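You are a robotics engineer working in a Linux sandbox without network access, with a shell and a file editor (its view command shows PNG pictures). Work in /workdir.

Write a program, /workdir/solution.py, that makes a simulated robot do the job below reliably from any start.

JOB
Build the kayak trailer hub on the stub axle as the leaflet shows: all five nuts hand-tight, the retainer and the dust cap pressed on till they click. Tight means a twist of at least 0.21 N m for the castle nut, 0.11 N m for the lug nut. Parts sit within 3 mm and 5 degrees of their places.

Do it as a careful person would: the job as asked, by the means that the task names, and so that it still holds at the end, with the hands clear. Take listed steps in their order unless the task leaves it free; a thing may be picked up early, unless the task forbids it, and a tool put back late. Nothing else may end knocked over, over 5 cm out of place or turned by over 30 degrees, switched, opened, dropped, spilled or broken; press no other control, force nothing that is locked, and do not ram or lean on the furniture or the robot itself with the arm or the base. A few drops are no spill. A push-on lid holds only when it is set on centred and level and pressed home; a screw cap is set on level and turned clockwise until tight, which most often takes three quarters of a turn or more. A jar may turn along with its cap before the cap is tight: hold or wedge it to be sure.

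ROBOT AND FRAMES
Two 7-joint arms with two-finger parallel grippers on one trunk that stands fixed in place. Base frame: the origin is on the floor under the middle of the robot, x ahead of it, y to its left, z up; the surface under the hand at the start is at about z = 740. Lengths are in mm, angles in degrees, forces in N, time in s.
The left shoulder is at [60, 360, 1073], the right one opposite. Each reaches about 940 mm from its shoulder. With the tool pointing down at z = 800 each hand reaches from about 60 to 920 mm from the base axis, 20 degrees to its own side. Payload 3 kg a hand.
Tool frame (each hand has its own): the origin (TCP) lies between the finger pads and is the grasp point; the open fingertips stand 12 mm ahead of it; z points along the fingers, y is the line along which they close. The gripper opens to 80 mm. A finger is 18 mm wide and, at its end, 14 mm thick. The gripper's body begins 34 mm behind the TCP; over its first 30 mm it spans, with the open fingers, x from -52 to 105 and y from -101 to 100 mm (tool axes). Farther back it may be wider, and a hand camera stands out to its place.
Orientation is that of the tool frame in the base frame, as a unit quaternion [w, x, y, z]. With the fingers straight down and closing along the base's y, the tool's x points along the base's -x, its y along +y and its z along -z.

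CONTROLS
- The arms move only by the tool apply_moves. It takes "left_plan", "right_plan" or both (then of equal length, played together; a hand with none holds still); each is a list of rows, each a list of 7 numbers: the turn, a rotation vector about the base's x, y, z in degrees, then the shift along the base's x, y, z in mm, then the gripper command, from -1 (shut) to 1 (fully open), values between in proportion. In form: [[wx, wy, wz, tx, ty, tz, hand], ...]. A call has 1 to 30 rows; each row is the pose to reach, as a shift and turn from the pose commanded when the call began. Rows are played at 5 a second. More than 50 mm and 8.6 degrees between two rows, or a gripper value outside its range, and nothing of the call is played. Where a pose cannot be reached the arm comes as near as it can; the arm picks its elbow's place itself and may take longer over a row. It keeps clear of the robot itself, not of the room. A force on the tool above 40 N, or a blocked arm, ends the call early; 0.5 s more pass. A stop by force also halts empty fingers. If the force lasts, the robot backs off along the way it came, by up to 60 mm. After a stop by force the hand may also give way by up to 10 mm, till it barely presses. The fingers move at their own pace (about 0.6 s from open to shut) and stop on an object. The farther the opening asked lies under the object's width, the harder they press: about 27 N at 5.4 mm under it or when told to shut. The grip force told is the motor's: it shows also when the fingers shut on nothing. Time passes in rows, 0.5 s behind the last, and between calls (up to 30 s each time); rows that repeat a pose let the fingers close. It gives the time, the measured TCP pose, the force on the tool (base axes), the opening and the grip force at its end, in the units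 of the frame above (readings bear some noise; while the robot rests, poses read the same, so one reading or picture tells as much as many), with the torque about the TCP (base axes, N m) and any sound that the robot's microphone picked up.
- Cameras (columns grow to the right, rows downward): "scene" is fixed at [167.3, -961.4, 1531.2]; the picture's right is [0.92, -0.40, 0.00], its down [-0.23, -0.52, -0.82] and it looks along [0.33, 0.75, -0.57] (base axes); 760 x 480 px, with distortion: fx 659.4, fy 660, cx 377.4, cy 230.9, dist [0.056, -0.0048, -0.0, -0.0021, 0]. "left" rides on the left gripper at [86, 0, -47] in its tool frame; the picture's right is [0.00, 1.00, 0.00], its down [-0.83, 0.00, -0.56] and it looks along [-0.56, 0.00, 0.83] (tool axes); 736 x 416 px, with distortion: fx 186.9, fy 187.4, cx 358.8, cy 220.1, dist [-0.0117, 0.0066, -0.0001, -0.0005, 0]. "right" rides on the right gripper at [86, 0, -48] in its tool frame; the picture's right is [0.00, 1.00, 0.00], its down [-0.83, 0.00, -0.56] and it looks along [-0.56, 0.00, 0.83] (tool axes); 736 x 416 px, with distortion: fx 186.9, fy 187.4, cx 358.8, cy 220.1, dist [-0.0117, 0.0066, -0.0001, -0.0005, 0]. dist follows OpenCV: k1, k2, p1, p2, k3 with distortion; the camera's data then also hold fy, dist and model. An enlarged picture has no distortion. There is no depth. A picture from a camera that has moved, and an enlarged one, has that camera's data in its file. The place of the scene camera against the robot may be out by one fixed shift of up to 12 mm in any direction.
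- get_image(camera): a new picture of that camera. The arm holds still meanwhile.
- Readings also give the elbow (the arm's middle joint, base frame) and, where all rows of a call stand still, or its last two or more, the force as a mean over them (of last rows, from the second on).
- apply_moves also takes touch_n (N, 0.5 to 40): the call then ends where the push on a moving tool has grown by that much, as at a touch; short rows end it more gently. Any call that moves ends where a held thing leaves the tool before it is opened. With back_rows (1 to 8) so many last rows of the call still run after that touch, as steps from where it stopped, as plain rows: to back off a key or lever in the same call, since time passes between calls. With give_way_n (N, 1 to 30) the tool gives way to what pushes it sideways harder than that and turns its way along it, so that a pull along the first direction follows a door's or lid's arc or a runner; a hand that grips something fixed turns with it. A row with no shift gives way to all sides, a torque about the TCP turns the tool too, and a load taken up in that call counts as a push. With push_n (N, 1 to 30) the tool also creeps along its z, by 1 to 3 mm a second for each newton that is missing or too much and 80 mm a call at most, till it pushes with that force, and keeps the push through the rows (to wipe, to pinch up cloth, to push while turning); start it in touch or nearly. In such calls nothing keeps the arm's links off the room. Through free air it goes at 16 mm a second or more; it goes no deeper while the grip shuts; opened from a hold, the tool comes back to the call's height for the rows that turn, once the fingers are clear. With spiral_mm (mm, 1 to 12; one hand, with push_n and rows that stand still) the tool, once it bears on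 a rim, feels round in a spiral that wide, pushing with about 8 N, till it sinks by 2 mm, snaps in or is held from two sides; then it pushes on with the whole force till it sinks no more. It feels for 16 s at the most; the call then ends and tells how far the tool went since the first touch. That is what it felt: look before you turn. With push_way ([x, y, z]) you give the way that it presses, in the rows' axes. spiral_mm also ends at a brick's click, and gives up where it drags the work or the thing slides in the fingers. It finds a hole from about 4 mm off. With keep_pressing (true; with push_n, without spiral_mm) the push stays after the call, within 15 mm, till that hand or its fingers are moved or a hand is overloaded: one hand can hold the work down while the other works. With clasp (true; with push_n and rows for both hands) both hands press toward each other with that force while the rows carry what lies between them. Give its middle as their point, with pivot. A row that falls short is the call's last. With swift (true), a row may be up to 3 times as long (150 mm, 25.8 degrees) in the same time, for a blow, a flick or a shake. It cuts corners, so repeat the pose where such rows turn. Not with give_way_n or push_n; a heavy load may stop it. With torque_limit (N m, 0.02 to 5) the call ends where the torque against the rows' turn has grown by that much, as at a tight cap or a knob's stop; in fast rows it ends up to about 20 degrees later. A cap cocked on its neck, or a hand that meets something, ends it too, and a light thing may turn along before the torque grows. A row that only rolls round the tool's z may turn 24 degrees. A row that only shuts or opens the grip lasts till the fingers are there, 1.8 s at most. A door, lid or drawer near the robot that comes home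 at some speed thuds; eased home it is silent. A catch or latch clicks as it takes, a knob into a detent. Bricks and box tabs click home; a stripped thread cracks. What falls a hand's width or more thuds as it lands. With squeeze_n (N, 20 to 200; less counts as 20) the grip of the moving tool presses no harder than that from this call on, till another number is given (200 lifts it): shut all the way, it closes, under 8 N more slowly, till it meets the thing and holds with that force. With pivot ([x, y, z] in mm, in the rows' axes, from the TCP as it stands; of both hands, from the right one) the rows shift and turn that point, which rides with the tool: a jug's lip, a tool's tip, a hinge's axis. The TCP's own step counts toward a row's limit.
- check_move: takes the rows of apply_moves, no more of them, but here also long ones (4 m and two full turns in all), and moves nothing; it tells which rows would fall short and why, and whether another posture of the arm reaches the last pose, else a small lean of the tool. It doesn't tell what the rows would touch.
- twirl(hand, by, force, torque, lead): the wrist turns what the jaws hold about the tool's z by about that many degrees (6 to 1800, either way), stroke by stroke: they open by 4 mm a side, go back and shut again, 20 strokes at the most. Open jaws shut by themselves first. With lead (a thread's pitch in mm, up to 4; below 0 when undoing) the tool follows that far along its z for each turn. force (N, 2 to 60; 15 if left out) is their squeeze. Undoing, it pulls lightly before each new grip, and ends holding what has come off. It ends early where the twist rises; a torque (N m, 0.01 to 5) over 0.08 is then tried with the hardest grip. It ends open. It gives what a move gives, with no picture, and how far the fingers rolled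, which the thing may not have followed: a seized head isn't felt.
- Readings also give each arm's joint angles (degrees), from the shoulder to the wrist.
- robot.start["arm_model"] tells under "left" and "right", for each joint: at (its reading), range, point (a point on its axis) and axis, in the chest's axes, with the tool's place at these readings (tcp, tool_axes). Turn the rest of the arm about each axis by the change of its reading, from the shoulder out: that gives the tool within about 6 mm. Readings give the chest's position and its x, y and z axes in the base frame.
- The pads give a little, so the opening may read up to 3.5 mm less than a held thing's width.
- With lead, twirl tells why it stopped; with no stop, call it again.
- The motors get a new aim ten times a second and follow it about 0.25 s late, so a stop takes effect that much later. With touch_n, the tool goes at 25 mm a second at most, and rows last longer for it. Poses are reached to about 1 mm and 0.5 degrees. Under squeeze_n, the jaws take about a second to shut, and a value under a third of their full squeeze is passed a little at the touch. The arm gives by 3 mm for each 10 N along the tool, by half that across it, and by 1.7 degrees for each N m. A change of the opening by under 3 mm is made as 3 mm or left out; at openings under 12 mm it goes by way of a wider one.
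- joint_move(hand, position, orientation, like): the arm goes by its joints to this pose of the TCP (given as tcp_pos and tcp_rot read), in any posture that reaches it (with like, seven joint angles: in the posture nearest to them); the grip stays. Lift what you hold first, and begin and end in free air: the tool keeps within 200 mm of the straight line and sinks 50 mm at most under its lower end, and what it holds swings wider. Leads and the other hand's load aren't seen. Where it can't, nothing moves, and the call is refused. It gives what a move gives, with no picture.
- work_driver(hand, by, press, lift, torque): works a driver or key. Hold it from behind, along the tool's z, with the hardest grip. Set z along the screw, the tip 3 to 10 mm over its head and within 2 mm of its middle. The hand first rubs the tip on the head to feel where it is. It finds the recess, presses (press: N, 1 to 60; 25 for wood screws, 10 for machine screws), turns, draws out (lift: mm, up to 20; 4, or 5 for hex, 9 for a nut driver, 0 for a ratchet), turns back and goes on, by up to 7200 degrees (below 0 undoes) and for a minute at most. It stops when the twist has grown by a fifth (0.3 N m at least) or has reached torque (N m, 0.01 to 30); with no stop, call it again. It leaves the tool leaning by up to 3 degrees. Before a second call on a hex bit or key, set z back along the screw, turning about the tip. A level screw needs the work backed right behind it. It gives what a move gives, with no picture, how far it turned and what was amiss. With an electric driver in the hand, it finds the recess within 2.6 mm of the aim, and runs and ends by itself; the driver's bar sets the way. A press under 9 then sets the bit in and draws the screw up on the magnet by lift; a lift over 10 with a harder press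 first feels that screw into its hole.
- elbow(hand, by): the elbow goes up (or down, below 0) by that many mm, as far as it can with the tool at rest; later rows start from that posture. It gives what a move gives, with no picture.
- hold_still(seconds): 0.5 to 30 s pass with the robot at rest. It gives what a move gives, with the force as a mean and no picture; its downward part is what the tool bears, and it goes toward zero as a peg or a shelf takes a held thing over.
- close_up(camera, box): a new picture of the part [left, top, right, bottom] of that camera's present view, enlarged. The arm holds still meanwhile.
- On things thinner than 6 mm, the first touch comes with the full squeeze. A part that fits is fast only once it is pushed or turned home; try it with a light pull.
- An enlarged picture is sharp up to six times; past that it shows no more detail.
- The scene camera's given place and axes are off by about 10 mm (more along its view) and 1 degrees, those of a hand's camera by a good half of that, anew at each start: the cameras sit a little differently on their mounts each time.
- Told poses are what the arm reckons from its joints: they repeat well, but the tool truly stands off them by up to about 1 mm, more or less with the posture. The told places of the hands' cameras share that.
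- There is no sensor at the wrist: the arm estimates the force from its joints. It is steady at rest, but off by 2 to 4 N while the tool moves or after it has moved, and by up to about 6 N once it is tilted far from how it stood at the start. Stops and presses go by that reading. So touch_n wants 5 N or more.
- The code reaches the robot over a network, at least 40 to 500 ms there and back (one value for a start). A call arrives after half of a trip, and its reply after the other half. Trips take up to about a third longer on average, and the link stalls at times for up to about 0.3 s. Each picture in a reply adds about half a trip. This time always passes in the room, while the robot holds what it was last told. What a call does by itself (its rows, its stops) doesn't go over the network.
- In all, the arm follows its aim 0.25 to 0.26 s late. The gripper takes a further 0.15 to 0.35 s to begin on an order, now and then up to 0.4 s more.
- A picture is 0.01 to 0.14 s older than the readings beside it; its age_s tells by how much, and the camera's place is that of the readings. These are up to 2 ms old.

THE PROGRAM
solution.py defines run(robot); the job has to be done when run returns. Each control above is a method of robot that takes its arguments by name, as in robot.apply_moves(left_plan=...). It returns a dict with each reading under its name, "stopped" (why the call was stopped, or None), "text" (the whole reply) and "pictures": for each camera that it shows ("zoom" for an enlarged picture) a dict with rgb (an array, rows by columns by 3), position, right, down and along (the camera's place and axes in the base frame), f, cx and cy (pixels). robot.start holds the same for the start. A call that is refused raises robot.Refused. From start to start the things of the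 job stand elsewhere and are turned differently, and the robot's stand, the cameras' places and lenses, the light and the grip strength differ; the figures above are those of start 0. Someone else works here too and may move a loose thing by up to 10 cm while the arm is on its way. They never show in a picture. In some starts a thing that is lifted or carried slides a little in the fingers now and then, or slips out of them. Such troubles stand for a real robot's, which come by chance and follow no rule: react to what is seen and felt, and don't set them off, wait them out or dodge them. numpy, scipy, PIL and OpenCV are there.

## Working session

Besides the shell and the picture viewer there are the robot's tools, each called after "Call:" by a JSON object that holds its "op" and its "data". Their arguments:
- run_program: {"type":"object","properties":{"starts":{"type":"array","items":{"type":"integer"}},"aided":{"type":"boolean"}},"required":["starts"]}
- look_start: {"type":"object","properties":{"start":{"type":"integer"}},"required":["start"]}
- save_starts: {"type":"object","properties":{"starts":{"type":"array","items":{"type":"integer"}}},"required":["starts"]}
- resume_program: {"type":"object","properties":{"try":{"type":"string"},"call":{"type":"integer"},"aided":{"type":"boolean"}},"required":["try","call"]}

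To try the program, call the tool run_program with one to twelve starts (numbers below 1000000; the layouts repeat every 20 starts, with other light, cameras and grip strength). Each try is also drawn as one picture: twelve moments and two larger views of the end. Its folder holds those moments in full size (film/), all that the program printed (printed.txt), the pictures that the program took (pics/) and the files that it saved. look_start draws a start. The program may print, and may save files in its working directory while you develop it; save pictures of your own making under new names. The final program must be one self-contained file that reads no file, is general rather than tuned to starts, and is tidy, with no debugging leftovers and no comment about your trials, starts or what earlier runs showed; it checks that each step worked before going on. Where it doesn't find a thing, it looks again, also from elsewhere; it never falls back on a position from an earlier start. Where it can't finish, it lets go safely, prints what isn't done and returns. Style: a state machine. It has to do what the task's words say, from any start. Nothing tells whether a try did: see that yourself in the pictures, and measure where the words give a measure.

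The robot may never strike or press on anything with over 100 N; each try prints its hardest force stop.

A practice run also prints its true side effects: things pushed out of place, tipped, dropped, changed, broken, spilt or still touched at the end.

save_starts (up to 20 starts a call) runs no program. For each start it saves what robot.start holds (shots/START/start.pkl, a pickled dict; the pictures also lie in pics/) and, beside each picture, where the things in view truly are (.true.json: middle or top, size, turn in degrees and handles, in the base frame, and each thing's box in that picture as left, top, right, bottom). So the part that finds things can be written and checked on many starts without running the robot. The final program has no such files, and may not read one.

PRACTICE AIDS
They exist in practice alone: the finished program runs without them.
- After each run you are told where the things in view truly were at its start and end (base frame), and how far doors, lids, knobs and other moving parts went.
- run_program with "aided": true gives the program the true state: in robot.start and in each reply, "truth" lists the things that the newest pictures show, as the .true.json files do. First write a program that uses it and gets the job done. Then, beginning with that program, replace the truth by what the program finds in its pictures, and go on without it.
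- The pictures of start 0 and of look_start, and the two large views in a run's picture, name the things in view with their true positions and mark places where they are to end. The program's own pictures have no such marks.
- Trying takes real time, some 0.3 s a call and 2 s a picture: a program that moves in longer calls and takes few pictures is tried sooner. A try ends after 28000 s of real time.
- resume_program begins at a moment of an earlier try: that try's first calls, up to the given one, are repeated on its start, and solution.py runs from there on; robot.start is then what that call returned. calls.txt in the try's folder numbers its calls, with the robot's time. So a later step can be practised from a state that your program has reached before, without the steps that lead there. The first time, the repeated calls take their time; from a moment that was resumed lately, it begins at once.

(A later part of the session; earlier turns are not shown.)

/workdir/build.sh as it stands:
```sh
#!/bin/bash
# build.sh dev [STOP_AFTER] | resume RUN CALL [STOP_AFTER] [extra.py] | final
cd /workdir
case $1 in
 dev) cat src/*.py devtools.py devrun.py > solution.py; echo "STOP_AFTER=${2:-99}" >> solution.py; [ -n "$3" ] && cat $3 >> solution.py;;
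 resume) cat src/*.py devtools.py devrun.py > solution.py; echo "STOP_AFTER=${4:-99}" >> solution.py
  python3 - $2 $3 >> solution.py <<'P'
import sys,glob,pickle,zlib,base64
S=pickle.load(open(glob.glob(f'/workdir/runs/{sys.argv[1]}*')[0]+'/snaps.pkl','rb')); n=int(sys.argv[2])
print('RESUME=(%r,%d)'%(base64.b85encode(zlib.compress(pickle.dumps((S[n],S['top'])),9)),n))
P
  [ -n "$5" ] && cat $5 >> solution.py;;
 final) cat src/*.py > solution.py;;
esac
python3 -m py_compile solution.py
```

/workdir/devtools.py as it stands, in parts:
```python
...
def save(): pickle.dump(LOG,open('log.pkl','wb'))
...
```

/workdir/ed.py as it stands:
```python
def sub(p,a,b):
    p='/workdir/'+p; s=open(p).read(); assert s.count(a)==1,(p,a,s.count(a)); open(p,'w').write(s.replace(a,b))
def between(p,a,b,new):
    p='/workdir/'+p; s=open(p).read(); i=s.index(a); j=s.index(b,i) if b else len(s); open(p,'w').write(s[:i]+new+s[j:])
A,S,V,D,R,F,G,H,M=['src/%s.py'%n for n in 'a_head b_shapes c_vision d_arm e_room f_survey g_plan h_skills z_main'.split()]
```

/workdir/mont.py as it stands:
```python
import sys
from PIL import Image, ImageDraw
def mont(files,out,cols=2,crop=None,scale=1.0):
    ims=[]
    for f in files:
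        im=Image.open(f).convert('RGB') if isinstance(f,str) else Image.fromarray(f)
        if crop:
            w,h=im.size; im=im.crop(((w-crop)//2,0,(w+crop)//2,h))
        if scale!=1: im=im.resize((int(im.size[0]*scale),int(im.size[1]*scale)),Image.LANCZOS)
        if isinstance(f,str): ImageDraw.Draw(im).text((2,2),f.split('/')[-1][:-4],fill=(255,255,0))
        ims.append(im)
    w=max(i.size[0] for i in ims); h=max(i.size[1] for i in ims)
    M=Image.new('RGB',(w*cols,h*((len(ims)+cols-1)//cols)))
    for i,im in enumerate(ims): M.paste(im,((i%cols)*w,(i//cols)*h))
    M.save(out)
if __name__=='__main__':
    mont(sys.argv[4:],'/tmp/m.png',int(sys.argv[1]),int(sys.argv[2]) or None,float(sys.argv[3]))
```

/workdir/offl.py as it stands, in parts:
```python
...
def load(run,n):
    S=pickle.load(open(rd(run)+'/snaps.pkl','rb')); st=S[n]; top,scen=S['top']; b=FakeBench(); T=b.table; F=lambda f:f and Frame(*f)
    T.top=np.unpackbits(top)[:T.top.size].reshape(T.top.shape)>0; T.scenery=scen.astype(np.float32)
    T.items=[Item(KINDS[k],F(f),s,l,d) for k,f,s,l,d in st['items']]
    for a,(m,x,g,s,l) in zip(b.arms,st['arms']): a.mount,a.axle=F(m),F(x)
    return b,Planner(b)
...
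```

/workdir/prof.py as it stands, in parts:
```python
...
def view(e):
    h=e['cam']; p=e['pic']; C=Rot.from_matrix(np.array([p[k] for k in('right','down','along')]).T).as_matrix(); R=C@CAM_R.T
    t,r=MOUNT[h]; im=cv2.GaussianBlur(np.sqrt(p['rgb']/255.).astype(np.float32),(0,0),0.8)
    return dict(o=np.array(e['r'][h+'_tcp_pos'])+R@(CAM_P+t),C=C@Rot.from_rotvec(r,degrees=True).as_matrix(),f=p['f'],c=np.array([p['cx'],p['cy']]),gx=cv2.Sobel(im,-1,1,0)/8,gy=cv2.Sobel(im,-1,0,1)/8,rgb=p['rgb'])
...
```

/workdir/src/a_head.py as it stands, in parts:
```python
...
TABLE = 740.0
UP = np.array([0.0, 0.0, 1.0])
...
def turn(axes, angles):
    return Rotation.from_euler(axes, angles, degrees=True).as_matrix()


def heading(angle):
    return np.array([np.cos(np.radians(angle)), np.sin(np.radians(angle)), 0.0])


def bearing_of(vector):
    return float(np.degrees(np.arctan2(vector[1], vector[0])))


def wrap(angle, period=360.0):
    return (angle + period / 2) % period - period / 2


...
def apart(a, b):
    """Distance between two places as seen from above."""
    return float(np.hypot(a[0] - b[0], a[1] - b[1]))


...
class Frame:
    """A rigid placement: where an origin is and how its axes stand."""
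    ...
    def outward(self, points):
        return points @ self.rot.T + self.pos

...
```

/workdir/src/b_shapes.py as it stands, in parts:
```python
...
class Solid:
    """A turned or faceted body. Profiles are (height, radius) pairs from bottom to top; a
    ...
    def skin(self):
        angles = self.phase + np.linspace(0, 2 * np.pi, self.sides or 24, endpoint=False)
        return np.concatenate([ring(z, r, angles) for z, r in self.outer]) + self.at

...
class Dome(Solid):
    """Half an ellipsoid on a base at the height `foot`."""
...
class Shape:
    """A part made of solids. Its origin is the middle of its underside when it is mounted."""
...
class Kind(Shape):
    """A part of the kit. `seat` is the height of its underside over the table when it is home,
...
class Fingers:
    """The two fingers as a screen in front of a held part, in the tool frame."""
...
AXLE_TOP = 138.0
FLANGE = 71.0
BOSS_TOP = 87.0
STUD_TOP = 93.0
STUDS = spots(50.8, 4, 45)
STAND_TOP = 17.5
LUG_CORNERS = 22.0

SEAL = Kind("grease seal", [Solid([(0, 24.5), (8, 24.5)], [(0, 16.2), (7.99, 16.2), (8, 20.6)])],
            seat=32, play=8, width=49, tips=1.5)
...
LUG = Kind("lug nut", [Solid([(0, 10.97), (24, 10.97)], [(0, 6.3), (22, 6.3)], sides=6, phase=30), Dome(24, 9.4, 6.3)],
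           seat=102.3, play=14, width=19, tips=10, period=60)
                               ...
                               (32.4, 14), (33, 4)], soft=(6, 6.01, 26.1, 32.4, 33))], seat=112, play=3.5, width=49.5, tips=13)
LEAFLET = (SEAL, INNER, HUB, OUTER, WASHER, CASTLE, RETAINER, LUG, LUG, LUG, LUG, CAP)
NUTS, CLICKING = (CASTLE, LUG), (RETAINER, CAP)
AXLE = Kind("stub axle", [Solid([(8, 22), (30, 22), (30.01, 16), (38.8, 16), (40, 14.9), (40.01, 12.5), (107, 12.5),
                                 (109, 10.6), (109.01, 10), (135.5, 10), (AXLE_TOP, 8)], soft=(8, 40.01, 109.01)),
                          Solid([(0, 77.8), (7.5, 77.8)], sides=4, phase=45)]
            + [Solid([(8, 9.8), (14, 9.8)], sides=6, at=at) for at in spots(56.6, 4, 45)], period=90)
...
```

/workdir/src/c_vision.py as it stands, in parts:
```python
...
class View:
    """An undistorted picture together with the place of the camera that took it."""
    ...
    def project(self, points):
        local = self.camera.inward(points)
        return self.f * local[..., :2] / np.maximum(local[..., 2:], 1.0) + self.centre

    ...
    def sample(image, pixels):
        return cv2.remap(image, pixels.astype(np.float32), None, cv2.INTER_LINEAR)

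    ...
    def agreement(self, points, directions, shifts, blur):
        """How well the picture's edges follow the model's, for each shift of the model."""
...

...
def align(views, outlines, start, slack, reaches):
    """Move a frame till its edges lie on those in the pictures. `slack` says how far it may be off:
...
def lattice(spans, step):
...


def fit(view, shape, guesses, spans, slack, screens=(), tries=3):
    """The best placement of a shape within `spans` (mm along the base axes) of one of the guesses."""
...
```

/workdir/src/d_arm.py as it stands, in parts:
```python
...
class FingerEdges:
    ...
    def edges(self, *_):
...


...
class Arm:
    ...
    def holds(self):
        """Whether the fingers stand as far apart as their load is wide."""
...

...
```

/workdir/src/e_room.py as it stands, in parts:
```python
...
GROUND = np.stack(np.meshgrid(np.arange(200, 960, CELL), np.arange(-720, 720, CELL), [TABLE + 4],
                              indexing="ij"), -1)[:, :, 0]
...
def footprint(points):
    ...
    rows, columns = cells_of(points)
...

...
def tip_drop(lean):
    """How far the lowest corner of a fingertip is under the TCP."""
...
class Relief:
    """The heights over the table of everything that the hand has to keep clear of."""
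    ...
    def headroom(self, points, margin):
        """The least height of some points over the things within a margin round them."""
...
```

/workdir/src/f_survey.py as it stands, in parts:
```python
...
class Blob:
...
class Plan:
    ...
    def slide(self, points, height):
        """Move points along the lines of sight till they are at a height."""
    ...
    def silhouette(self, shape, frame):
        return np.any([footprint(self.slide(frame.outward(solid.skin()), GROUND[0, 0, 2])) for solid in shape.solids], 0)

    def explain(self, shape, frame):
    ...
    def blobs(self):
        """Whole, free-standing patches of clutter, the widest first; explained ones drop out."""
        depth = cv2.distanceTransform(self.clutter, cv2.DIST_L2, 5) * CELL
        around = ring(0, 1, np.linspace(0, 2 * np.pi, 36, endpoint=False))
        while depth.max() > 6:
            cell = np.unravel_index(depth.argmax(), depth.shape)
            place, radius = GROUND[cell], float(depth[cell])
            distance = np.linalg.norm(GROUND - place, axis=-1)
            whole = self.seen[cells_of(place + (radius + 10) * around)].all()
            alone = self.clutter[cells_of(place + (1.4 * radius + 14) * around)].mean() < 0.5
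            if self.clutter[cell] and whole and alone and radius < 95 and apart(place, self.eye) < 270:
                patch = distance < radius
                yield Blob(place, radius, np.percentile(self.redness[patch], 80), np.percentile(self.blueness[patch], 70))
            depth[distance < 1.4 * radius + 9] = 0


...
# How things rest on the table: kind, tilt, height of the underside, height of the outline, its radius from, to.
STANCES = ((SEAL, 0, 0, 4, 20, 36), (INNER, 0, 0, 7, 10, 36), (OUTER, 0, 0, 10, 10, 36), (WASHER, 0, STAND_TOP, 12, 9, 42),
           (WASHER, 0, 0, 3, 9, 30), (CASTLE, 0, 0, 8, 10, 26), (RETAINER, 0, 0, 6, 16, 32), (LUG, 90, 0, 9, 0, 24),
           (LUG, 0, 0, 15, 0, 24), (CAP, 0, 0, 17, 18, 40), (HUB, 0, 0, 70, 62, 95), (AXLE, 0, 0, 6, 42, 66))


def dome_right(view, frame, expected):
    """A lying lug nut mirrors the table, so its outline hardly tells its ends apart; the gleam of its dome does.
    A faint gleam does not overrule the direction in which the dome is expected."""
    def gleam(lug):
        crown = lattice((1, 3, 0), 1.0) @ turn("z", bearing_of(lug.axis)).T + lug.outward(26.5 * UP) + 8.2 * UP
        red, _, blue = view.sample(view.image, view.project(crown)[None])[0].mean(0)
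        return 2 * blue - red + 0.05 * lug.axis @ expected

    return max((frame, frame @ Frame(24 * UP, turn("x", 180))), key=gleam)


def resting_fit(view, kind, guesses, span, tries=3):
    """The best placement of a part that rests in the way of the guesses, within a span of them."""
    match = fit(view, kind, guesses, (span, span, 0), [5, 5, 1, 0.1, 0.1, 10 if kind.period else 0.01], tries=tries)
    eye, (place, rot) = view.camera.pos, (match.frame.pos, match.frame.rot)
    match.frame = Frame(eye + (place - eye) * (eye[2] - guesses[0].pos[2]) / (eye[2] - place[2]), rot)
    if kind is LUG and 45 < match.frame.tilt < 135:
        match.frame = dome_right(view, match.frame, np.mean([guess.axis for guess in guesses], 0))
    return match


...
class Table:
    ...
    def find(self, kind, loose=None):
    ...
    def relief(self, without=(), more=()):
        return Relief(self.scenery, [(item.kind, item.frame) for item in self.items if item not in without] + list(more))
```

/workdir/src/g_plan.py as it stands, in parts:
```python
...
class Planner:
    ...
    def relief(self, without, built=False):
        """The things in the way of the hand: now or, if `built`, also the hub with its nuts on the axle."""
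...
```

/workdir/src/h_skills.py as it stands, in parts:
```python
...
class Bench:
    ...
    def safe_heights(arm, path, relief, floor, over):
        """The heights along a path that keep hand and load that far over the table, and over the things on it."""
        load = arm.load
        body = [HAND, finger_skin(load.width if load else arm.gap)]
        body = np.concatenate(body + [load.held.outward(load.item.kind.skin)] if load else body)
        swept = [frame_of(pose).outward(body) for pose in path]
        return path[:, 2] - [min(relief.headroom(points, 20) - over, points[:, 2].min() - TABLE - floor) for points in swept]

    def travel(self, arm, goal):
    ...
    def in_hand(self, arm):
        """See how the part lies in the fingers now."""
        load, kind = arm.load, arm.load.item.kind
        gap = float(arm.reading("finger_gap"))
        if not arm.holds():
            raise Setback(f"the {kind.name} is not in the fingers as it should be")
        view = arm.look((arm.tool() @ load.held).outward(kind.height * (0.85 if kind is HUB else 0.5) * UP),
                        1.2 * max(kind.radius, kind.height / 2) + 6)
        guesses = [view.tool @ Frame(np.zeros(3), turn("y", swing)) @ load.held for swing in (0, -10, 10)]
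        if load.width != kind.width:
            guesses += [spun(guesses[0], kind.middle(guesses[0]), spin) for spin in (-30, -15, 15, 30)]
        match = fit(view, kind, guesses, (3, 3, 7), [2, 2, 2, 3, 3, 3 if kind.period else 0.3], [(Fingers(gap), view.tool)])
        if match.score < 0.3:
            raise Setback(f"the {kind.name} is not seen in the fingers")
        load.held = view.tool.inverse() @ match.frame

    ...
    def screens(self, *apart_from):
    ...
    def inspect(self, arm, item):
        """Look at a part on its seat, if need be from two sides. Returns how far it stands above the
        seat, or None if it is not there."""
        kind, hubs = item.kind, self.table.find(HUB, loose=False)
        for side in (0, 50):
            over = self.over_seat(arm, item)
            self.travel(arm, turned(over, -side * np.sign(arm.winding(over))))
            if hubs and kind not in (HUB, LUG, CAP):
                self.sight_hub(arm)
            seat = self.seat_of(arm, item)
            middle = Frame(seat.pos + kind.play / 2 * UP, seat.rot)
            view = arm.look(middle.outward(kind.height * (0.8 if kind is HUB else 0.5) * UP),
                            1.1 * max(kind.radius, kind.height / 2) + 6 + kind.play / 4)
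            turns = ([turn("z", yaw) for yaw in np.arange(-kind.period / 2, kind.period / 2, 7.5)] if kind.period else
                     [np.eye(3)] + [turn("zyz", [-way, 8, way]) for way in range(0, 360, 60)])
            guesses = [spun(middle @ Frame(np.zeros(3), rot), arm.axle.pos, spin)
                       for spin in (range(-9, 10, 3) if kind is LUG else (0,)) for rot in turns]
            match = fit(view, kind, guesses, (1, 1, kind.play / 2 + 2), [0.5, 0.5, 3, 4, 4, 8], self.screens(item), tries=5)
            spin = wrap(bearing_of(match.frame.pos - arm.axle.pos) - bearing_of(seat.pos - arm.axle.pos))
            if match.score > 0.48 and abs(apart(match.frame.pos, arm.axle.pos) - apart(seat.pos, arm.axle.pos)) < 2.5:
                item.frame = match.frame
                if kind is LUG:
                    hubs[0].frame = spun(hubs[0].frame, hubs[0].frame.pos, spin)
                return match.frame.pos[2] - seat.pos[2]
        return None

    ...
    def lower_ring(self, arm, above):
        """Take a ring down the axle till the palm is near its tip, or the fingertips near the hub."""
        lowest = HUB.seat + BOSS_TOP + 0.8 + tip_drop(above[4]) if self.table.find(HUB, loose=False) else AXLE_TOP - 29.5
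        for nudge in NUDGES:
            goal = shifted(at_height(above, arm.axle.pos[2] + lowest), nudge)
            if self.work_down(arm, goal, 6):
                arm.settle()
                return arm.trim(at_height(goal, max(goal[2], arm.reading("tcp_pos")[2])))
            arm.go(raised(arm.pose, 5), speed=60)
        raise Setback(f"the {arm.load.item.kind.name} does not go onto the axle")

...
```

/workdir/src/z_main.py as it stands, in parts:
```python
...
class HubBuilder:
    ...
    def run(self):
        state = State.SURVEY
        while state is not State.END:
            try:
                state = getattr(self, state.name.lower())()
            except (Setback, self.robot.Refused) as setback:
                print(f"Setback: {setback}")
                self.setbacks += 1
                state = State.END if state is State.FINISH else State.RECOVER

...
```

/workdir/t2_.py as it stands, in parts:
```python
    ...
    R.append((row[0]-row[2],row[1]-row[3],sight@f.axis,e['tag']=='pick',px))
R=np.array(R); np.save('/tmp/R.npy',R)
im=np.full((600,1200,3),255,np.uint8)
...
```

View /tmp/m.png

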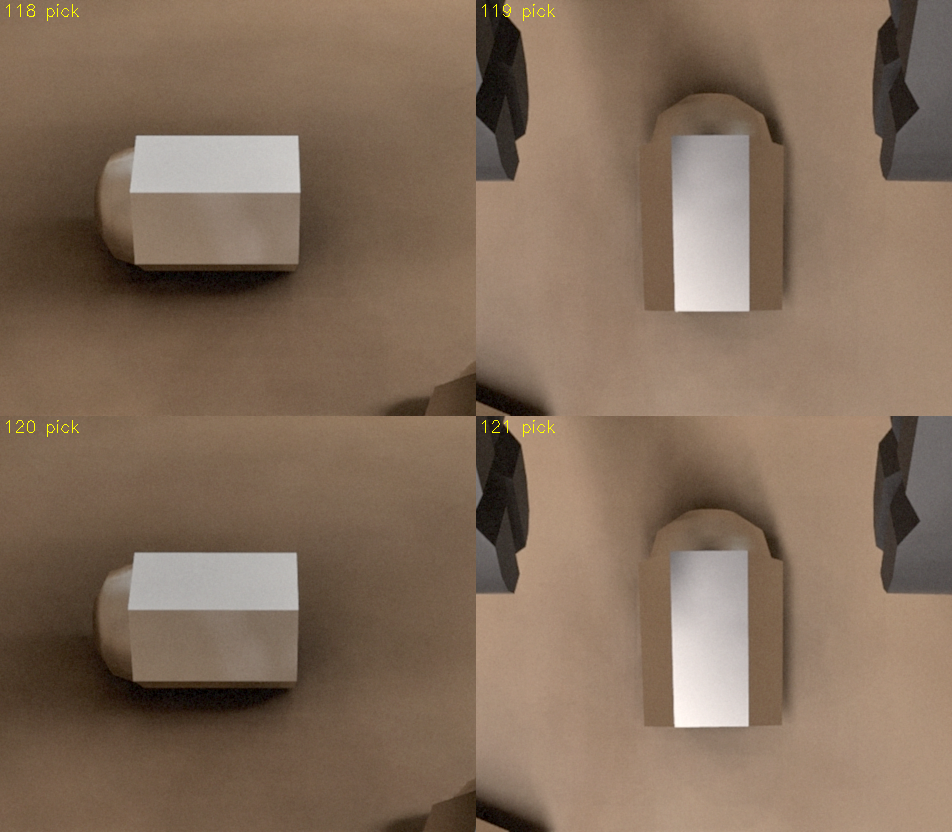

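```bash
cd /workdir; ls shots | tr '\n' ' '; ls shots/0 shots/0/pics; python3 -c "
import json,glob
t=json.load(open(glob.glob('shots/17/**/*scene.true.json',recursive=True)[0])); print([x for x in (t if isinstance(t,list) else t['things']) if 'lug' in x['name']][:2])"; ls runs | tr '\n' ' '; du -sh runs
```

```text
0 1 10 11 12 13 14 15 16 17 18 19 2 3 4 5 6 7 8 9 shots/0:
pics
start.pkl

shots/0/pics:
000_left.json
000_left.png
000_left.true.json
000_right.json
000_right.png
000_right.true.json
000_scene.json
000_scene.png
000_scene.true.json
[{'name': 'lug nut', 'centre': [560.0, 341.0, 749.0], 'size': [19.0, 22.0, 30.0], 'yaw': -40.0, 'tilt': 90, 'foot_top_z': [740.0, 759.0]}, {'name': 'lug nut', 'centre': [613.0, 367.0, 749.0], 'size': [19.0, 22.0, 30.0], 'yaw': 74.0, 'tilt': 90, 'foot_top_z': [740.0, 759.0]}]
002_start0 003_start0 004_start0 005_start0 006_start0 007_start0 008_start0 009_start0 010_start0 011_start0 012_start0 013_start0 014_start0 015_start0 016_start0 017_start0 018_start0 019_start0 020_start0 021_start0 022_start1 022_start18 022_start2 022_start3 022_start4 022_start8 023_start12 023_start15 023_start19 023_start5 023_start8 023_start9 024_start0 025_start0 026_start0 027_start0 028_start0 029_start0 030_start0 031_start0 032_start0 033_start0 034_start0 034_start1 034_start2 034_start3 034_start4 034_start5 035_start0 036_start10 036_start11 036_start12 036_start13 036_start15 036_start19 036_start3 036_start4 036_start6 036_start7 036_start8 036_start9 037_start15 038_start11 038_start13 038_start14 038_start16 038_start17 038_start18 038_start19 038_start4 038_start6 038_start7 038_start8 038_start9 039_start14 039_start17 039_start18 039_start20 039_start21 039_start22 039_start23 039_start30 039_start32 039_start5 039_start6 039_start9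 040_start17 041_start14 041_start17 041_start24 041_start25 041_start26 041_start27 041_start28 041_start29 041_start31 041_start33 041_start35 041_start6 042_start17 042_start25 042_start26 042_start29 042_start31 042_start34 042_start36 042_start37 042_start38 042_start39 042_start40 042_start41 9.1G	runs
```

```bash
cd /workdir; df -h . | tail -1; cat > t_.py <<'E'
from tlib import *
import sys
data=[]
for d in sorted(glob.glob('runs/03[689]_*')+glob.glob('runs/04[12]_*')):
    n=int(d.split('start')[1])%20
    T=[]
    for f in glob.glob(f'shots/{n}/pics/*.true.json'):
        t=json.load(open(f)); T+=[x for x in (t if isinstance(t,list) else t['things']) if 'lug' in x['name']]
    try: log=pickle.load(open(d+'/log.pkl','rb'))
    except Exception as e: print(d,e); continue
    seen=set()
    for e in log:
        if e['tag'] not in('pick','study'): continue
        fs=[f for f in e['fits'] if f[0]=='lug nut' and abs(f[2][2,2])<.3 and f[3]>(.36 if e['tag']=='pick' else .55)]
        if not fs: continue
        _,p,r,s=max(fs,key=lambda f:f[3]); fr=Frame(p,r); c=fr.outward(12*UP)
        for t in T:
            tc=np.array(t['centre'])-3.15*heading(t['yaw'])
            if apart(tc,c)<6 and abs(wrap(t['yaw']-bearing_of(fr.axis),180))<4:
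                key=(tuple(t['centre']),tuple((e['campos']/5).round()))
                if key in seen: break
                seen.add(key)
                eye=e['campos']; fr=Frame(eye+(p-eye)*(eye[2]-749.5)/(eye[2]-p[2]),r)
                right=abs(wrap(t['yaw']-bearing_of(fr.axis)))<90
                data.append(dict({k:e[k] for k in('png','f','cx','cy','campos','camrot','toolpos','toolrot','tag','n')},run=d[5:],pos=fr.pos,rot=fr.rot,right=right,score=s)); break
print(len(data),sum(x['tag']=='pick' for x in data),sum(x['right'] for x in data))
pickle.dump(data,open('lugs2.pkl','wb'))
E
time python3 t_.py
```

```text
/dev/vda        252G   11G   71G  14% /
runs/038_start17 [Errno 2] No such file or directory: 'runs/038_start17/log.pkl'
runs/038_start18 [Errno 2] No such file or directory: 'runs/038_start18/log.pkl'
runs/038_start6 [Errno 2] No such file or directory: 'runs/038_start6/log.pkl'
474 192 400
real	0m3.730s
user	0m0.900s
sys	0m2.346s
```

```bash
cd /workdir; cat > t_.py <<'E'
from tlib import *
data=pickle.load(open('lugs2.pkl','rb'))
DOME,HEX=Shape(LUG.solids[1:]),Shape(LUG.solids[:1])
rows=[]
for e in data:
    e['rgb']=cv2.imdecode(e['png'],1); v=View(e,Frame(e['campos'],e['camrot'])); fr=Frame(e['pos'],e['rot']); fl=fr@Frame(24*UP,turn('x',180))
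    good,bad=(fr,fl) if e['right'] else (fl,fr)
    def gleam(lug):
        crown = lattice((1, 3, 0), 1.0) @ turn("z", bearing_of(lug.axis)).T + lug.outward(26.5 * UP) + 8.2 * UP
        red, _, blue = v.sample(v.image, v.project(crown)[None])[0].mean(0)
        return 2 * blue - red
    def edge(lug,blur):
        P,D=DOME.edges(lug,v.camera.pos,0.7,[(HEX,lug)])
        if len(P)<4: return 0.
        return v.agreement(lug.outward(P),D@lug.rot.T,lattice((.6,.6,0),.3),blur).max()*min(1,len(P)/15)
    def al(lug):
        return align([v],[LUG.edges(lug,v.camera.pos,1.0)],lug,[5,5,1,.1,.1,10],(2.5,2,2)).score
    rows.append([e['tag']=='pick',gleam(good)-gleam(bad),edge(good,0)-edge(bad,0),edge(good,1)-edge(bad,1),edge(good,2)-edge(bad,2),al(good)-al(bad)])
    del e['rgb']
R=np.array(rows); np.save('/tmp/R.npy',R); np.set_printoptions(suppress=True,precision=3,linewidth=200)
for m,name in ((R[:,0]==1,'pick'),(R[:,0]==0,'study')):
    print(name,m.sum())
    for k,n in enumerate('gleam e0 e1 e2 align'.split(),1): print(' ',n,(R[m,k]<0).sum(),np.percentile(R[m,k],[0,1,2,5,10,50]))
    for k in (2,3,5):
      for w in (.1,.2,.3,.5,1):
        c=R[m,1]+w*R[m,k]; print('  comb',k,w,(c<0).sum(),np.percentile(c,[0,1,2,5,10,50]))
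E
time python3 t_.py
```

```text
pick 192
  gleam 8 [-0.104 -0.093 -0.058  0.064  0.175  0.333]
  e0 1 [-0.005  0.061  0.07   0.127  0.169  0.283]
  e1 1 [-0.015  0.066  0.089  0.151  0.176  0.322]
  e2 2 [-0.021  0.002  0.013  0.051  0.102  0.295]
  align 49 [-0.072 -0.05  -0.043 -0.038 -0.024  0.057]
  comb 2 0.1 8 [-0.067 -0.056 -0.028  0.088  0.212  0.357]
  comb 2 0.2 3 [-0.03  -0.02   0.002  0.11   0.244  0.386]
  comb 2 0.3 0 [0.008 0.019 0.039 0.131 0.275 0.409]
  comb 2 0.5 0 [0.082 0.088 0.102 0.169 0.318 0.461]
  comb 2 1 0 [0.222 0.248 0.266 0.293 0.389 0.6  ]
  comb 3 0.1 7 [-0.049 -0.038 -0.016  0.094  0.222  0.36 ]
  comb 3 0.2 0 [0.005 0.018 0.028 0.124 0.255 0.39 ]
  comb 3 0.3 0 [0.06  0.068 0.072 0.146 0.278 0.424]
  comb 3 0.5 0 [0.142 0.149 0.169 0.207 0.323 0.482]
  comb 3 1 0 [0.285 0.31  0.333 0.373 0.425 0.655]
  comb 5 0.1 8 [-0.101 -0.092 -0.063  0.069  0.18   0.34 ]
  comb 5 0.2 8 [-0.098 -0.087 -0.069  0.073  0.175  0.35 ]
  comb 5 0.3 8 [-0.094 -0.081 -0.074  0.078  0.177  0.361]
  comb 5 0.5 8 [-0.089 -0.088 -0.068  0.083  0.177  0.379]
  comb 5 1 7 [-0.124 -0.086 -0.059  0.091  0.194  0.419]
study 282
  gleam 2 [-0.257  0.002  0.008  0.059  0.121  0.421]
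  e0 5 [-0.36  -0.038  0.017  0.079  0.151  0.358]
  e1 9 [-0.396 -0.091 -0.066  0.055  0.104  0.362]
  e2 19 [-0.407 -0.155 -0.102 -0.028  0.027  0.302]
  align 33 [-0.081 -0.062 -0.047 -0.017 -0.006  0.067]
  comb 2 0.1 1 [-0.293  0.056  0.067  0.102  0.139  0.459]
  comb 2 0.2 1 [-0.329  0.118  0.122  0.13   0.177  0.496]
  comb 2 0.3 1 [-0.365  0.132  0.14   0.173  0.197  0.536]
  comb 2 0.5 1 [-0.437  0.137  0.151  0.214  0.28   0.607]
  comb 2 1 1 [-0.617  0.141  0.169  0.277  0.492  0.784]
  comb 3 0.1 1 [-0.297  0.066  0.072  0.109  0.137  0.462]
  comb 3 0.2 1 [-0.336  0.128  0.134  0.142  0.166  0.5  ]
  comb 3 0.3 1 [-0.376  0.13   0.147  0.178  0.204  0.545]
  comb 3 0.5 1 [-0.455  0.123  0.156  0.199  0.316  0.627]
  comb 3 1 1 [-0.653  0.091  0.144  0.26   0.475  0.794]
  comb 5 0.1 2 [-0.263  0.009  0.017  0.068  0.134  0.429]
  comb 5 0.2 1 [-0.27   0.014  0.025  0.07   0.139  0.435]
  comb 5 0.3 1 [-0.276  0.019  0.027  0.071  0.143  0.444]
  comb 5 0.5 1 [-0.289  0.024  0.028  0.079  0.147  0.46 ]
  comb 5 1 1 [-0.321  0.023  0.032  0.097  0.171  0.493]
real	0m44.303s
user	0m42.388s
sys	0m1.915s
```

```bash
cd /workdir; python3 - <<'E'
from ed import *
between(F,'def dome_right(','def resting_fit(','''def dome_right(view, frame):
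    """A lying lug nut mirrors the table, so a fit hardly tells its ends apart; its dome's gleam and outline do."""
    def evidence(lug):
        crown = lattice((1, 3, 0), 1.0) @ turn("z", bearing_of(lug.axis)).T + lug.outward(26.5 * UP) + 8.2 * UP
        red, _, blue = view.sample(view.image, view.project(crown)[None])[0].mean(0)
        points, directions = Shape(LUG.solids[1:]).edges(lug, view.camera.pos, 0.7, [(LUG, lug)])
        if len(points) < 4:
            return 2 * blue - red
        outline = view.agreement(lug.outward(points), directions @ lug.rot.T, lattice((0.6, 0.6, 0), 0.3), 0)
        return 2 * blue - red + outline.max() * min(1.0, len(points) / 15)

    return max((frame, frame @ Frame(24 * UP, turn("x", 180))), key=evidence)


''')
sub(F,'dome_right(view, match.frame, np.mean([guess.axis for guess in guesses], 0))','dome_right(view, match.frame)')
E
cat > t_.py <<'E'
from tlib import *
data=pickle.load(open('lugs2.pkl','rb')); bad=[]
for e in data:
    e['rgb']=cv2.imdecode(e['png'],1); v=View(e,Frame(e['campos'],e['camrot'])); fr=Frame(e['pos'],e['rot'])
    if (dome_right(v,fr) is fr)!=e['right']: bad.append((e['run'],e['n'],e['tag']))
    del e['rgb']
print(bad)
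E
python3 t_.py; for r in 17 26; do grep "item retainer" runs/042_start$r/trace.txt; done; grep -n "CHOOSE retainer" runs/042_start{17,26}/trace.txt | cut -c1-200; sed -n 195,210p runs/042_start17/calls.txt | cut -c1-250
```

```text
[('041_start31', 12, 'study')]
   item retainer [801.5  26.3 746. ] tilt 0 yaw 0 score 0.85
   item retainer [774.3 -40.5 746. ] tilt 0 yaw 0 score 0.82
   item retainer [599.9   0.2 867.9] tilt 0 yaw -5 score 0.82
   item retainer [599.9   0.2 867.9] tilt 0 yaw -5 score 0.82
   item retainer [599.9   0.2 867.9] tilt 0 yaw -5 score 0.82
   item retainer [682.4 -56.5 746. ] tilt 0 yaw 0 score 0.86
   item retainer [748.7 -97.6 746. ] tilt 0 yaw 0 score 0.84
runs/042_start17/trace.txt:56:CHOOSE retainer left [800.  27. 755. -45. -15.   0.] cost 5.1 put [768. 300. 755.  -5. -15.   0.] cpu 1.1 [ 34.  26.   0. 104.   0.  50.  34.]
runs/042_start17/trace.txt:185:CHOOSE retainer right [773. -41. 754.  30. -10.   0.] cost 1.3 put [ 739. -270.  755.    8.  -10.    0.] cpu 0.7 [ 29.  26.   5. 104.  -3.  50.  40.]
runs/042_start17/trace.txt:194:CHOOSE retainer right [ 740. -270.  754.    7.    0.    0.] cost 0.0 put None cpu 0.0 [  6.  42.   2. 104.  -3.  24.   2.]
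runs/042_start26/trace.txt:57:CHOOSE retainer right [683. -57. 754. 165. -10.   0.] cost 3.1 put [ 679. -300.  755.    6.  -10.    0.] cpu 0.8 [-19.  -3.   1. 120.   0.  62. -17.]
runs/042_start26/trace.txt:190:CHOOSE retainer right [749. -98. 754.  30.   0.   0.] cost 1.8 put None cpu 0.0 [ 30.  22.   0. 110.   0.  48.  31.]
195 262.3 s apply_moves
196 263.4 s hold_still
197 263.6 s close_up
198 264.9 s apply_moves
199 266.0 s hold_still
200 267.6 s apply_moves
201 268.7 s hold_still
202 270.1 s apply_moves
203 270.2 s get_image
204 271.4 s hold_still
205 274.0 s apply_moves
206 275.1 s hold_still
207 276.2 s hold_still
208 277.0 s apply_moves
209 278.1 s hold_still
210 279.8 s apply_moves
```

```bash
cd /workdir; sed -n 62,90p runs/042_start31/trace.txt | cut -c1-200; grep -n " 38[0-9]\.[0-9] s\| 39[0-9]\.[0-9] s" runs/042_start31/calls.txt; grep -h "inspect hub" runs/04[12]*/trace.txt | awk '{print $4}' | sort -n | tr '\n' ' '
```

```text
MOUNT call 213 t 341.4 hub
   fit 50 in_hand hub [599.84  -0.51 912.75] tilt 0.1 yaw 89.6 score 0.78
   held [-0.51  0.11 84.95] [-0.1 -0. ] gap 58.2
   trim [ 0.08  0.2   0.42 -0.04  0.23 -0.  ] [ 38.  23.  -5. 102.   2.  54.  30.]
   play t 359.4 p [599.4, -0.1, 910.3] yaw -2.1 F [-1.1, -0.4, -4.9] T [0.13, -0.08, -0.07] gap 58.2  stopped in row 14 (left hand): the force on the tool changed by as much as was asked; the commande
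   let go t 367.4 p [600.3, -0.9, 859.4] yaw -1.9 F [-1.2, -0.6, -0.1] T [0.08, -0.07, 0.03] gap 69.3  
SECURE call 228 t 370.6 hub
   fit 51 inspect hub [599.32  -0.56 774.31] tilt 1.3 yaw -0.1 score 0.82
   inspect hub high 4.27 off [-0.72 -0.46]
      TRUE grease seal [600.0, -1.0, 779.0] yaw -104.0 tilt 2 [774.0, 785.0]
      TRUE taper bearing [600.0, 0.0, 792.0] yaw -66.0 tilt 1 [783.0, 800.0]
      TRUE alloy wheel hub [600.0, -1.0, 822.0] yaw 90.0 tilt 1 [773.0, 870.0]
   play t 381.4 p [600.2, -0.2, 874.1] yaw -0.0 F [-0.9, -1.2, 1.3] T [-0.06, -0.09, 0.02] gap 44.4  stopped in row 4 (left hand): the force on the tool changed by as much as was asked; the commanded 
   play t 396.0 p [600.2, 0.6, 869.8] yaw 7.5 F [-1.4, 0.1, 0.8] T [0.08, -0.03, -0.06] gap 44.1  stopped in row 3 (left hand): the force on the tool passed its limit at 40 N (the readings are from af
CHOOSE outer bearing right [ 531. -190.  762.   15.    0.    0.] cost 0.0 put None cpu 0.1 [-30.  -5.  16. 122.   2.  62. -14.]
FETCH call 253 t 408.2 outer bearing
   fit 52 pick outer bearing [ 530.41 -190.29  740.95] tilt 0.0 yaw 0.0 score 0.74
   fit 53 in_hand outer bearing [ 530.59 -190.51  762.18] tilt 0.2 yaw -0.0 score 0.71
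   held [ 0.78 -0.02 22.42] [0.1 0.2] gap 45.0
MOUNT call 265 t 426.5 outer bearing
   fit 54 in_hand outer bearing [601.2   -0.23 913.36] tilt 0.4 yaw -15.4 score 0.75
   held [ 0.47 -0.05 22.64] [0.2 0.1] gap 45.0
   trim [-0.13 -0.03 -0.22 -0.16  0.    0.11] [ 12.  31.  24. 104. -16.  49.  44.]
   trim [-0.23 -0.03 -0.08 -0.16  0.    0.11] [ 11.  35.  24. 104. -19.  46.  46.]
   let go t 440.8 p [600.7, -0.2, 870.4] yaw -0.2 F [-0.5, -1.4, 0.3] T [0.05, 0.01, 0.07] gap 56.1  
SECURE call 275 t 443.8 outer bearing
   fit 55 sight_hub Shape [600.21  -0.7  770.85] tilt 0.0 yaw 2.3 score 0.77
   fit 56 inspect outer bearing [601.14  -0.26 834.23] tilt 1.4 yaw 2.1 score 0.85
   inspect outer bearing high -0.95 off [ 0.78 -0.05]
235:235 381.4 s apply_moves
236:236 382.9 s apply_moves
237:237 384.3 s apply_moves
238:238 385.8 s apply_moves
239:239 387.3 s apply_moves
240:240 388.8 s apply_moves
241:241 390.3 s apply_moves
242:242 391.7 s apply_moves
243:243 393.2 s apply_moves
244:244 394.7 s apply_moves
245:245 396.0 s apply_moves
246:246 397.1 s apply_moves
247:247 398.7 s apply_moves
-0.36 -0.22 -0.06 -0.03 hub hub hub hub hub hub hub hub hub hub hub hub hub hub hub hub hub hub hub hub hub hub hub hub 0.02 0.27 0.36 0.5 0.5 0.52 0.6 0.66 0.83 0.92 0.97 1.7 2.32 2.37 2.45 3.39 3.95 4.27 4.9 5.72 
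```

```bash
cd /workdir; cat runs/04[12]*/trace.txt | grep "play t" | grep -o "gap [0-9.]* .*" | sed 's/gap [0-9.]* //; s/stopped in.*//' | sort | uniq -c | sort -rn | head; ls pics | head -30
```

```text
    709  
     42 snap 
      3 thud 
      1 pop 
```

```bash
cd /workdir; ./build.sh final; awk 'length>120{print FILENAME": "FNR": "length}' src/*.py; python3 -m pyflakes solution.py 2>&1 | head; python3 - <<'E'
import ast,re,collections
s=open('/workdir/solution.py').read(); t=ast.parse(s)
names=set()
for n in ast.walk(t):
    if isinstance(n,(ast.FunctionDef,ast.ClassDef)): names.add(n.name)
    if isinstance(n,ast.Name) and isinstance(n.ctx,ast.Store): names.add(n.id)
    if isinstance(n,ast.Attribute) and isinstance(n.ctx,ast.Store): names.add(n.attr)
    if isinstance(n,ast.arg): names.add(n.arg)
c=collections.Counter(re.findall(r'\w+',s))
print([n for n in names if c[n]<2]); print(len(s.splitlines()))
E
```

```text
src/b_shapes.py: 157: 124
src/b_shapes.py: 163: 125
src/b_shapes.py: 168: 124
src/b_shapes.py: 172: 127
src/f_survey.py: 41: 121
src/f_survey.py: 58: 122
src/f_survey.py: 83: 123
src/f_survey.py: 180: 121
src/h_skills.py: 43: 125
src/h_skills.py: 163: 124
src/h_skills.py: 216: 124
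src/h_skills.py: 311: 121
python3.13: No module named pyflakes
['choose', 'search', 'fetch', 'set_down', 'secure', 'recover', '__matmul__', 'survey', 'finish']
1704
```

```bash
cd /workdir; python3 - <<'E'
from ed import *
between(S,'SEAL = Kind(','LEAFLET = (','''BEARING_BORE = [(0, 13.8), (1, 12.9), (14, 12.9), (15, 13.8)]

SEAL = Kind("grease seal", [Solid([(0, 24.5), (8, 24.5)], [(0, 16.2), (7.99, 16.2), (8, 20.6)])],
            seat=32, play=8, width=49, tips=1.5)
INNER = Kind("inner bearing", [Solid([(0, 23.1), (2.6, 23.1), (15, 19.6)], BEARING_BORE)],
             seat=40, play=62, width=46, tips=1.0)
HUB = Kind("hub", [Solid([(0, 29), (63, 29), (63.01, 64.2), (70, 64.2), (FLANGE, 63.1), (71.01, 29), (BOSS_TOP, 28.6)],
                         [(64.4, 16.9), (86, 24.4), (BOSS_TOP, 25.4)], soft=(63,))]
           + [Solid([(FLANGE, 6), (91.7, 6), (STUD_TOP, 4.9)], at=at, soft=(FLANGE, 91.7)) for at in STUDS],
           seat=30.5, play=10, width=59, tips=FLANGE + 1.5, period=90)
OUTER = Kind("outer bearing", [Solid([(0, 19.6), (12.4, 23.1), (15, 23.1)], BEARING_BORE)],
             seat=95, play=14, width=46, tips=10.5)
WASHER = Kind("washer", [Solid([(0, 20), (4, 20)], [(0, 10.4), (4, 10.4)])],
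              seat=110, play=10, width=40, tips=-1.5)
CASTLE = Kind("castle nut", [Solid([(0, 17.3), (14, 17.3)], [(0, 10.3), (14, 10.3)], sides=6, phase=30)],
              seat=114, play=12, width=30, tips=6.5, period=60)
RETAINER = Kind("retainer", [Solid([(0, 20.5), (12, 20.5)], [(0, 10.5), (12, 10.5)])],
                seat=122, play=4, width=41, tips=2.5)
LUG = Kind("lug nut", [Solid([(0, 10.97), (24, 10.97)], [(0, 6.3), (22, 6.3)], sides=6, phase=30), Dome(24, 9.4, 6.3)],
           seat=102.3, play=14, width=19, tips=10, period=60)
CAP = Kind("dust cap", [Solid([(0, 23.8), (6, 24.2), (6.01, 27.15), (7.4, 27.15), (8, 24.6), (26.1, 24.6),
                               (30.5, 22.5), (32.4, 14), (33, 4)], soft=(6, 6.01, 26.1, 32.4, 33))],
           seat=112, play=3.5, width=49.5, tips=13)
''')
sub(S,'LUG_CORNERS = 22.0\n\nBEARING','LUG_CORNERS = 22.0\nBEARING')
sub(F,'''        return np.any([footprint(self.slide(frame.outward(solid.skin()), GROUND[0, 0, 2])) for solid in shape.solids], 0)
''','''        skins = [frame.outward(solid.skin()) for solid in shape.solids]
        return np.any([footprint(self.slide(skin, GROUND[0, 0, 2])) for skin in skins], 0)
''')
sub(F,'''                patch = distance < radius
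                yield Blob(place, radius, np.percentile(self.redness[patch], 80), np.percentile(self.blueness[patch], 70))
''','''                red, blue = self.redness[distance < radius], self.blueness[distance < radius]
                yield Blob(place, radius, np.percentile(red, 80), np.percentile(blue, 70))
''')
between(F,'STANCES = (','\n\n\ndef dome_right','''STANCES = ((SEAL, 0, 0, 4, 20, 36), (INNER, 0, 0, 7, 10, 36), (OUTER, 0, 0, 10, 10, 36),
           (WASHER, 0, STAND_TOP, 12, 9, 42), (WASHER, 0, 0, 3, 9, 30), (CASTLE, 0, 0, 8, 10, 26),
           (RETAINER, 0, 0, 6, 16, 32), (LUG, 90, 0, 9, 0, 24), (LUG, 0, 0, 15, 0, 24),
           (CAP, 0, 0, 17, 18, 40), (HUB, 0, 0, 70, 62, 95), (AXLE, 0, 0, 6, 42, 66))''')
sub(F,'''        return Relief(self.scenery, [(item.kind, item.frame) for item in self.items if item not in without] + list(more))
''','''        things = [(item.kind, item.frame) for item in self.items if item not in without]
        return Relief(self.scenery, [*things, *more])
''')
sub(H,'''        return path[:, 2] - [min(relief.headroom(points, 20) - over, points[:, 2].min() - TABLE - floor) for points in swept]
''','''        spare = [min(relief.headroom(points, 20) - over, points[:, 2].min() - TABLE - floor) for points in swept]
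        return path[:, 2] - spare
''')
sub(H,'''        match = fit(view, kind, guesses, (3, 3, 7), [2, 2, 2, 3, 3, 3 if kind.period else 0.3], [(Fingers(gap), view.tool)])
''','''        slack = [2, 2, 2, 3, 3, 3 if kind.period else 0.3]
        match = fit(view, kind, guesses, (3, 3, 7), slack, [(Fingers(gap), view.tool)])
''')
sub(H,'''            match = fit(view, kind, guesses, (1, 1, kind.play / 2 + 2), [0.5, 0.5, 3, 4, 4, 8], self.screens(item), tries=5)
''','''            spans = (1, 1, kind.play / 2 + 2)
            match = fit(view, kind, guesses, spans, [0.5, 0.5, 3, 4, 4, 8], self.screens(item), tries=5)
''')
sub(H,'''        lowest = HUB.seat + BOSS_TOP + 0.8 + tip_drop(above[4]) if self.table.find(HUB, loose=False) else AXLE_TOP - 29.5
''','''        hub_on = self.table.find(HUB, loose=False)
        lowest = HUB.seat + BOSS_TOP + 0.8 + tip_drop(above[4]) if hub_on else AXLE_TOP - 29.5
''')
sub(M,'except (Setback, self.robot.Refused) as setback:','except (Setback, self.robot.Refused, cv2.error) as setback:')
E
awk 'length>120{print FILENAME": "FNR": "length}' src/*.py; ./build.sh dev
```

```text
(no output)
```

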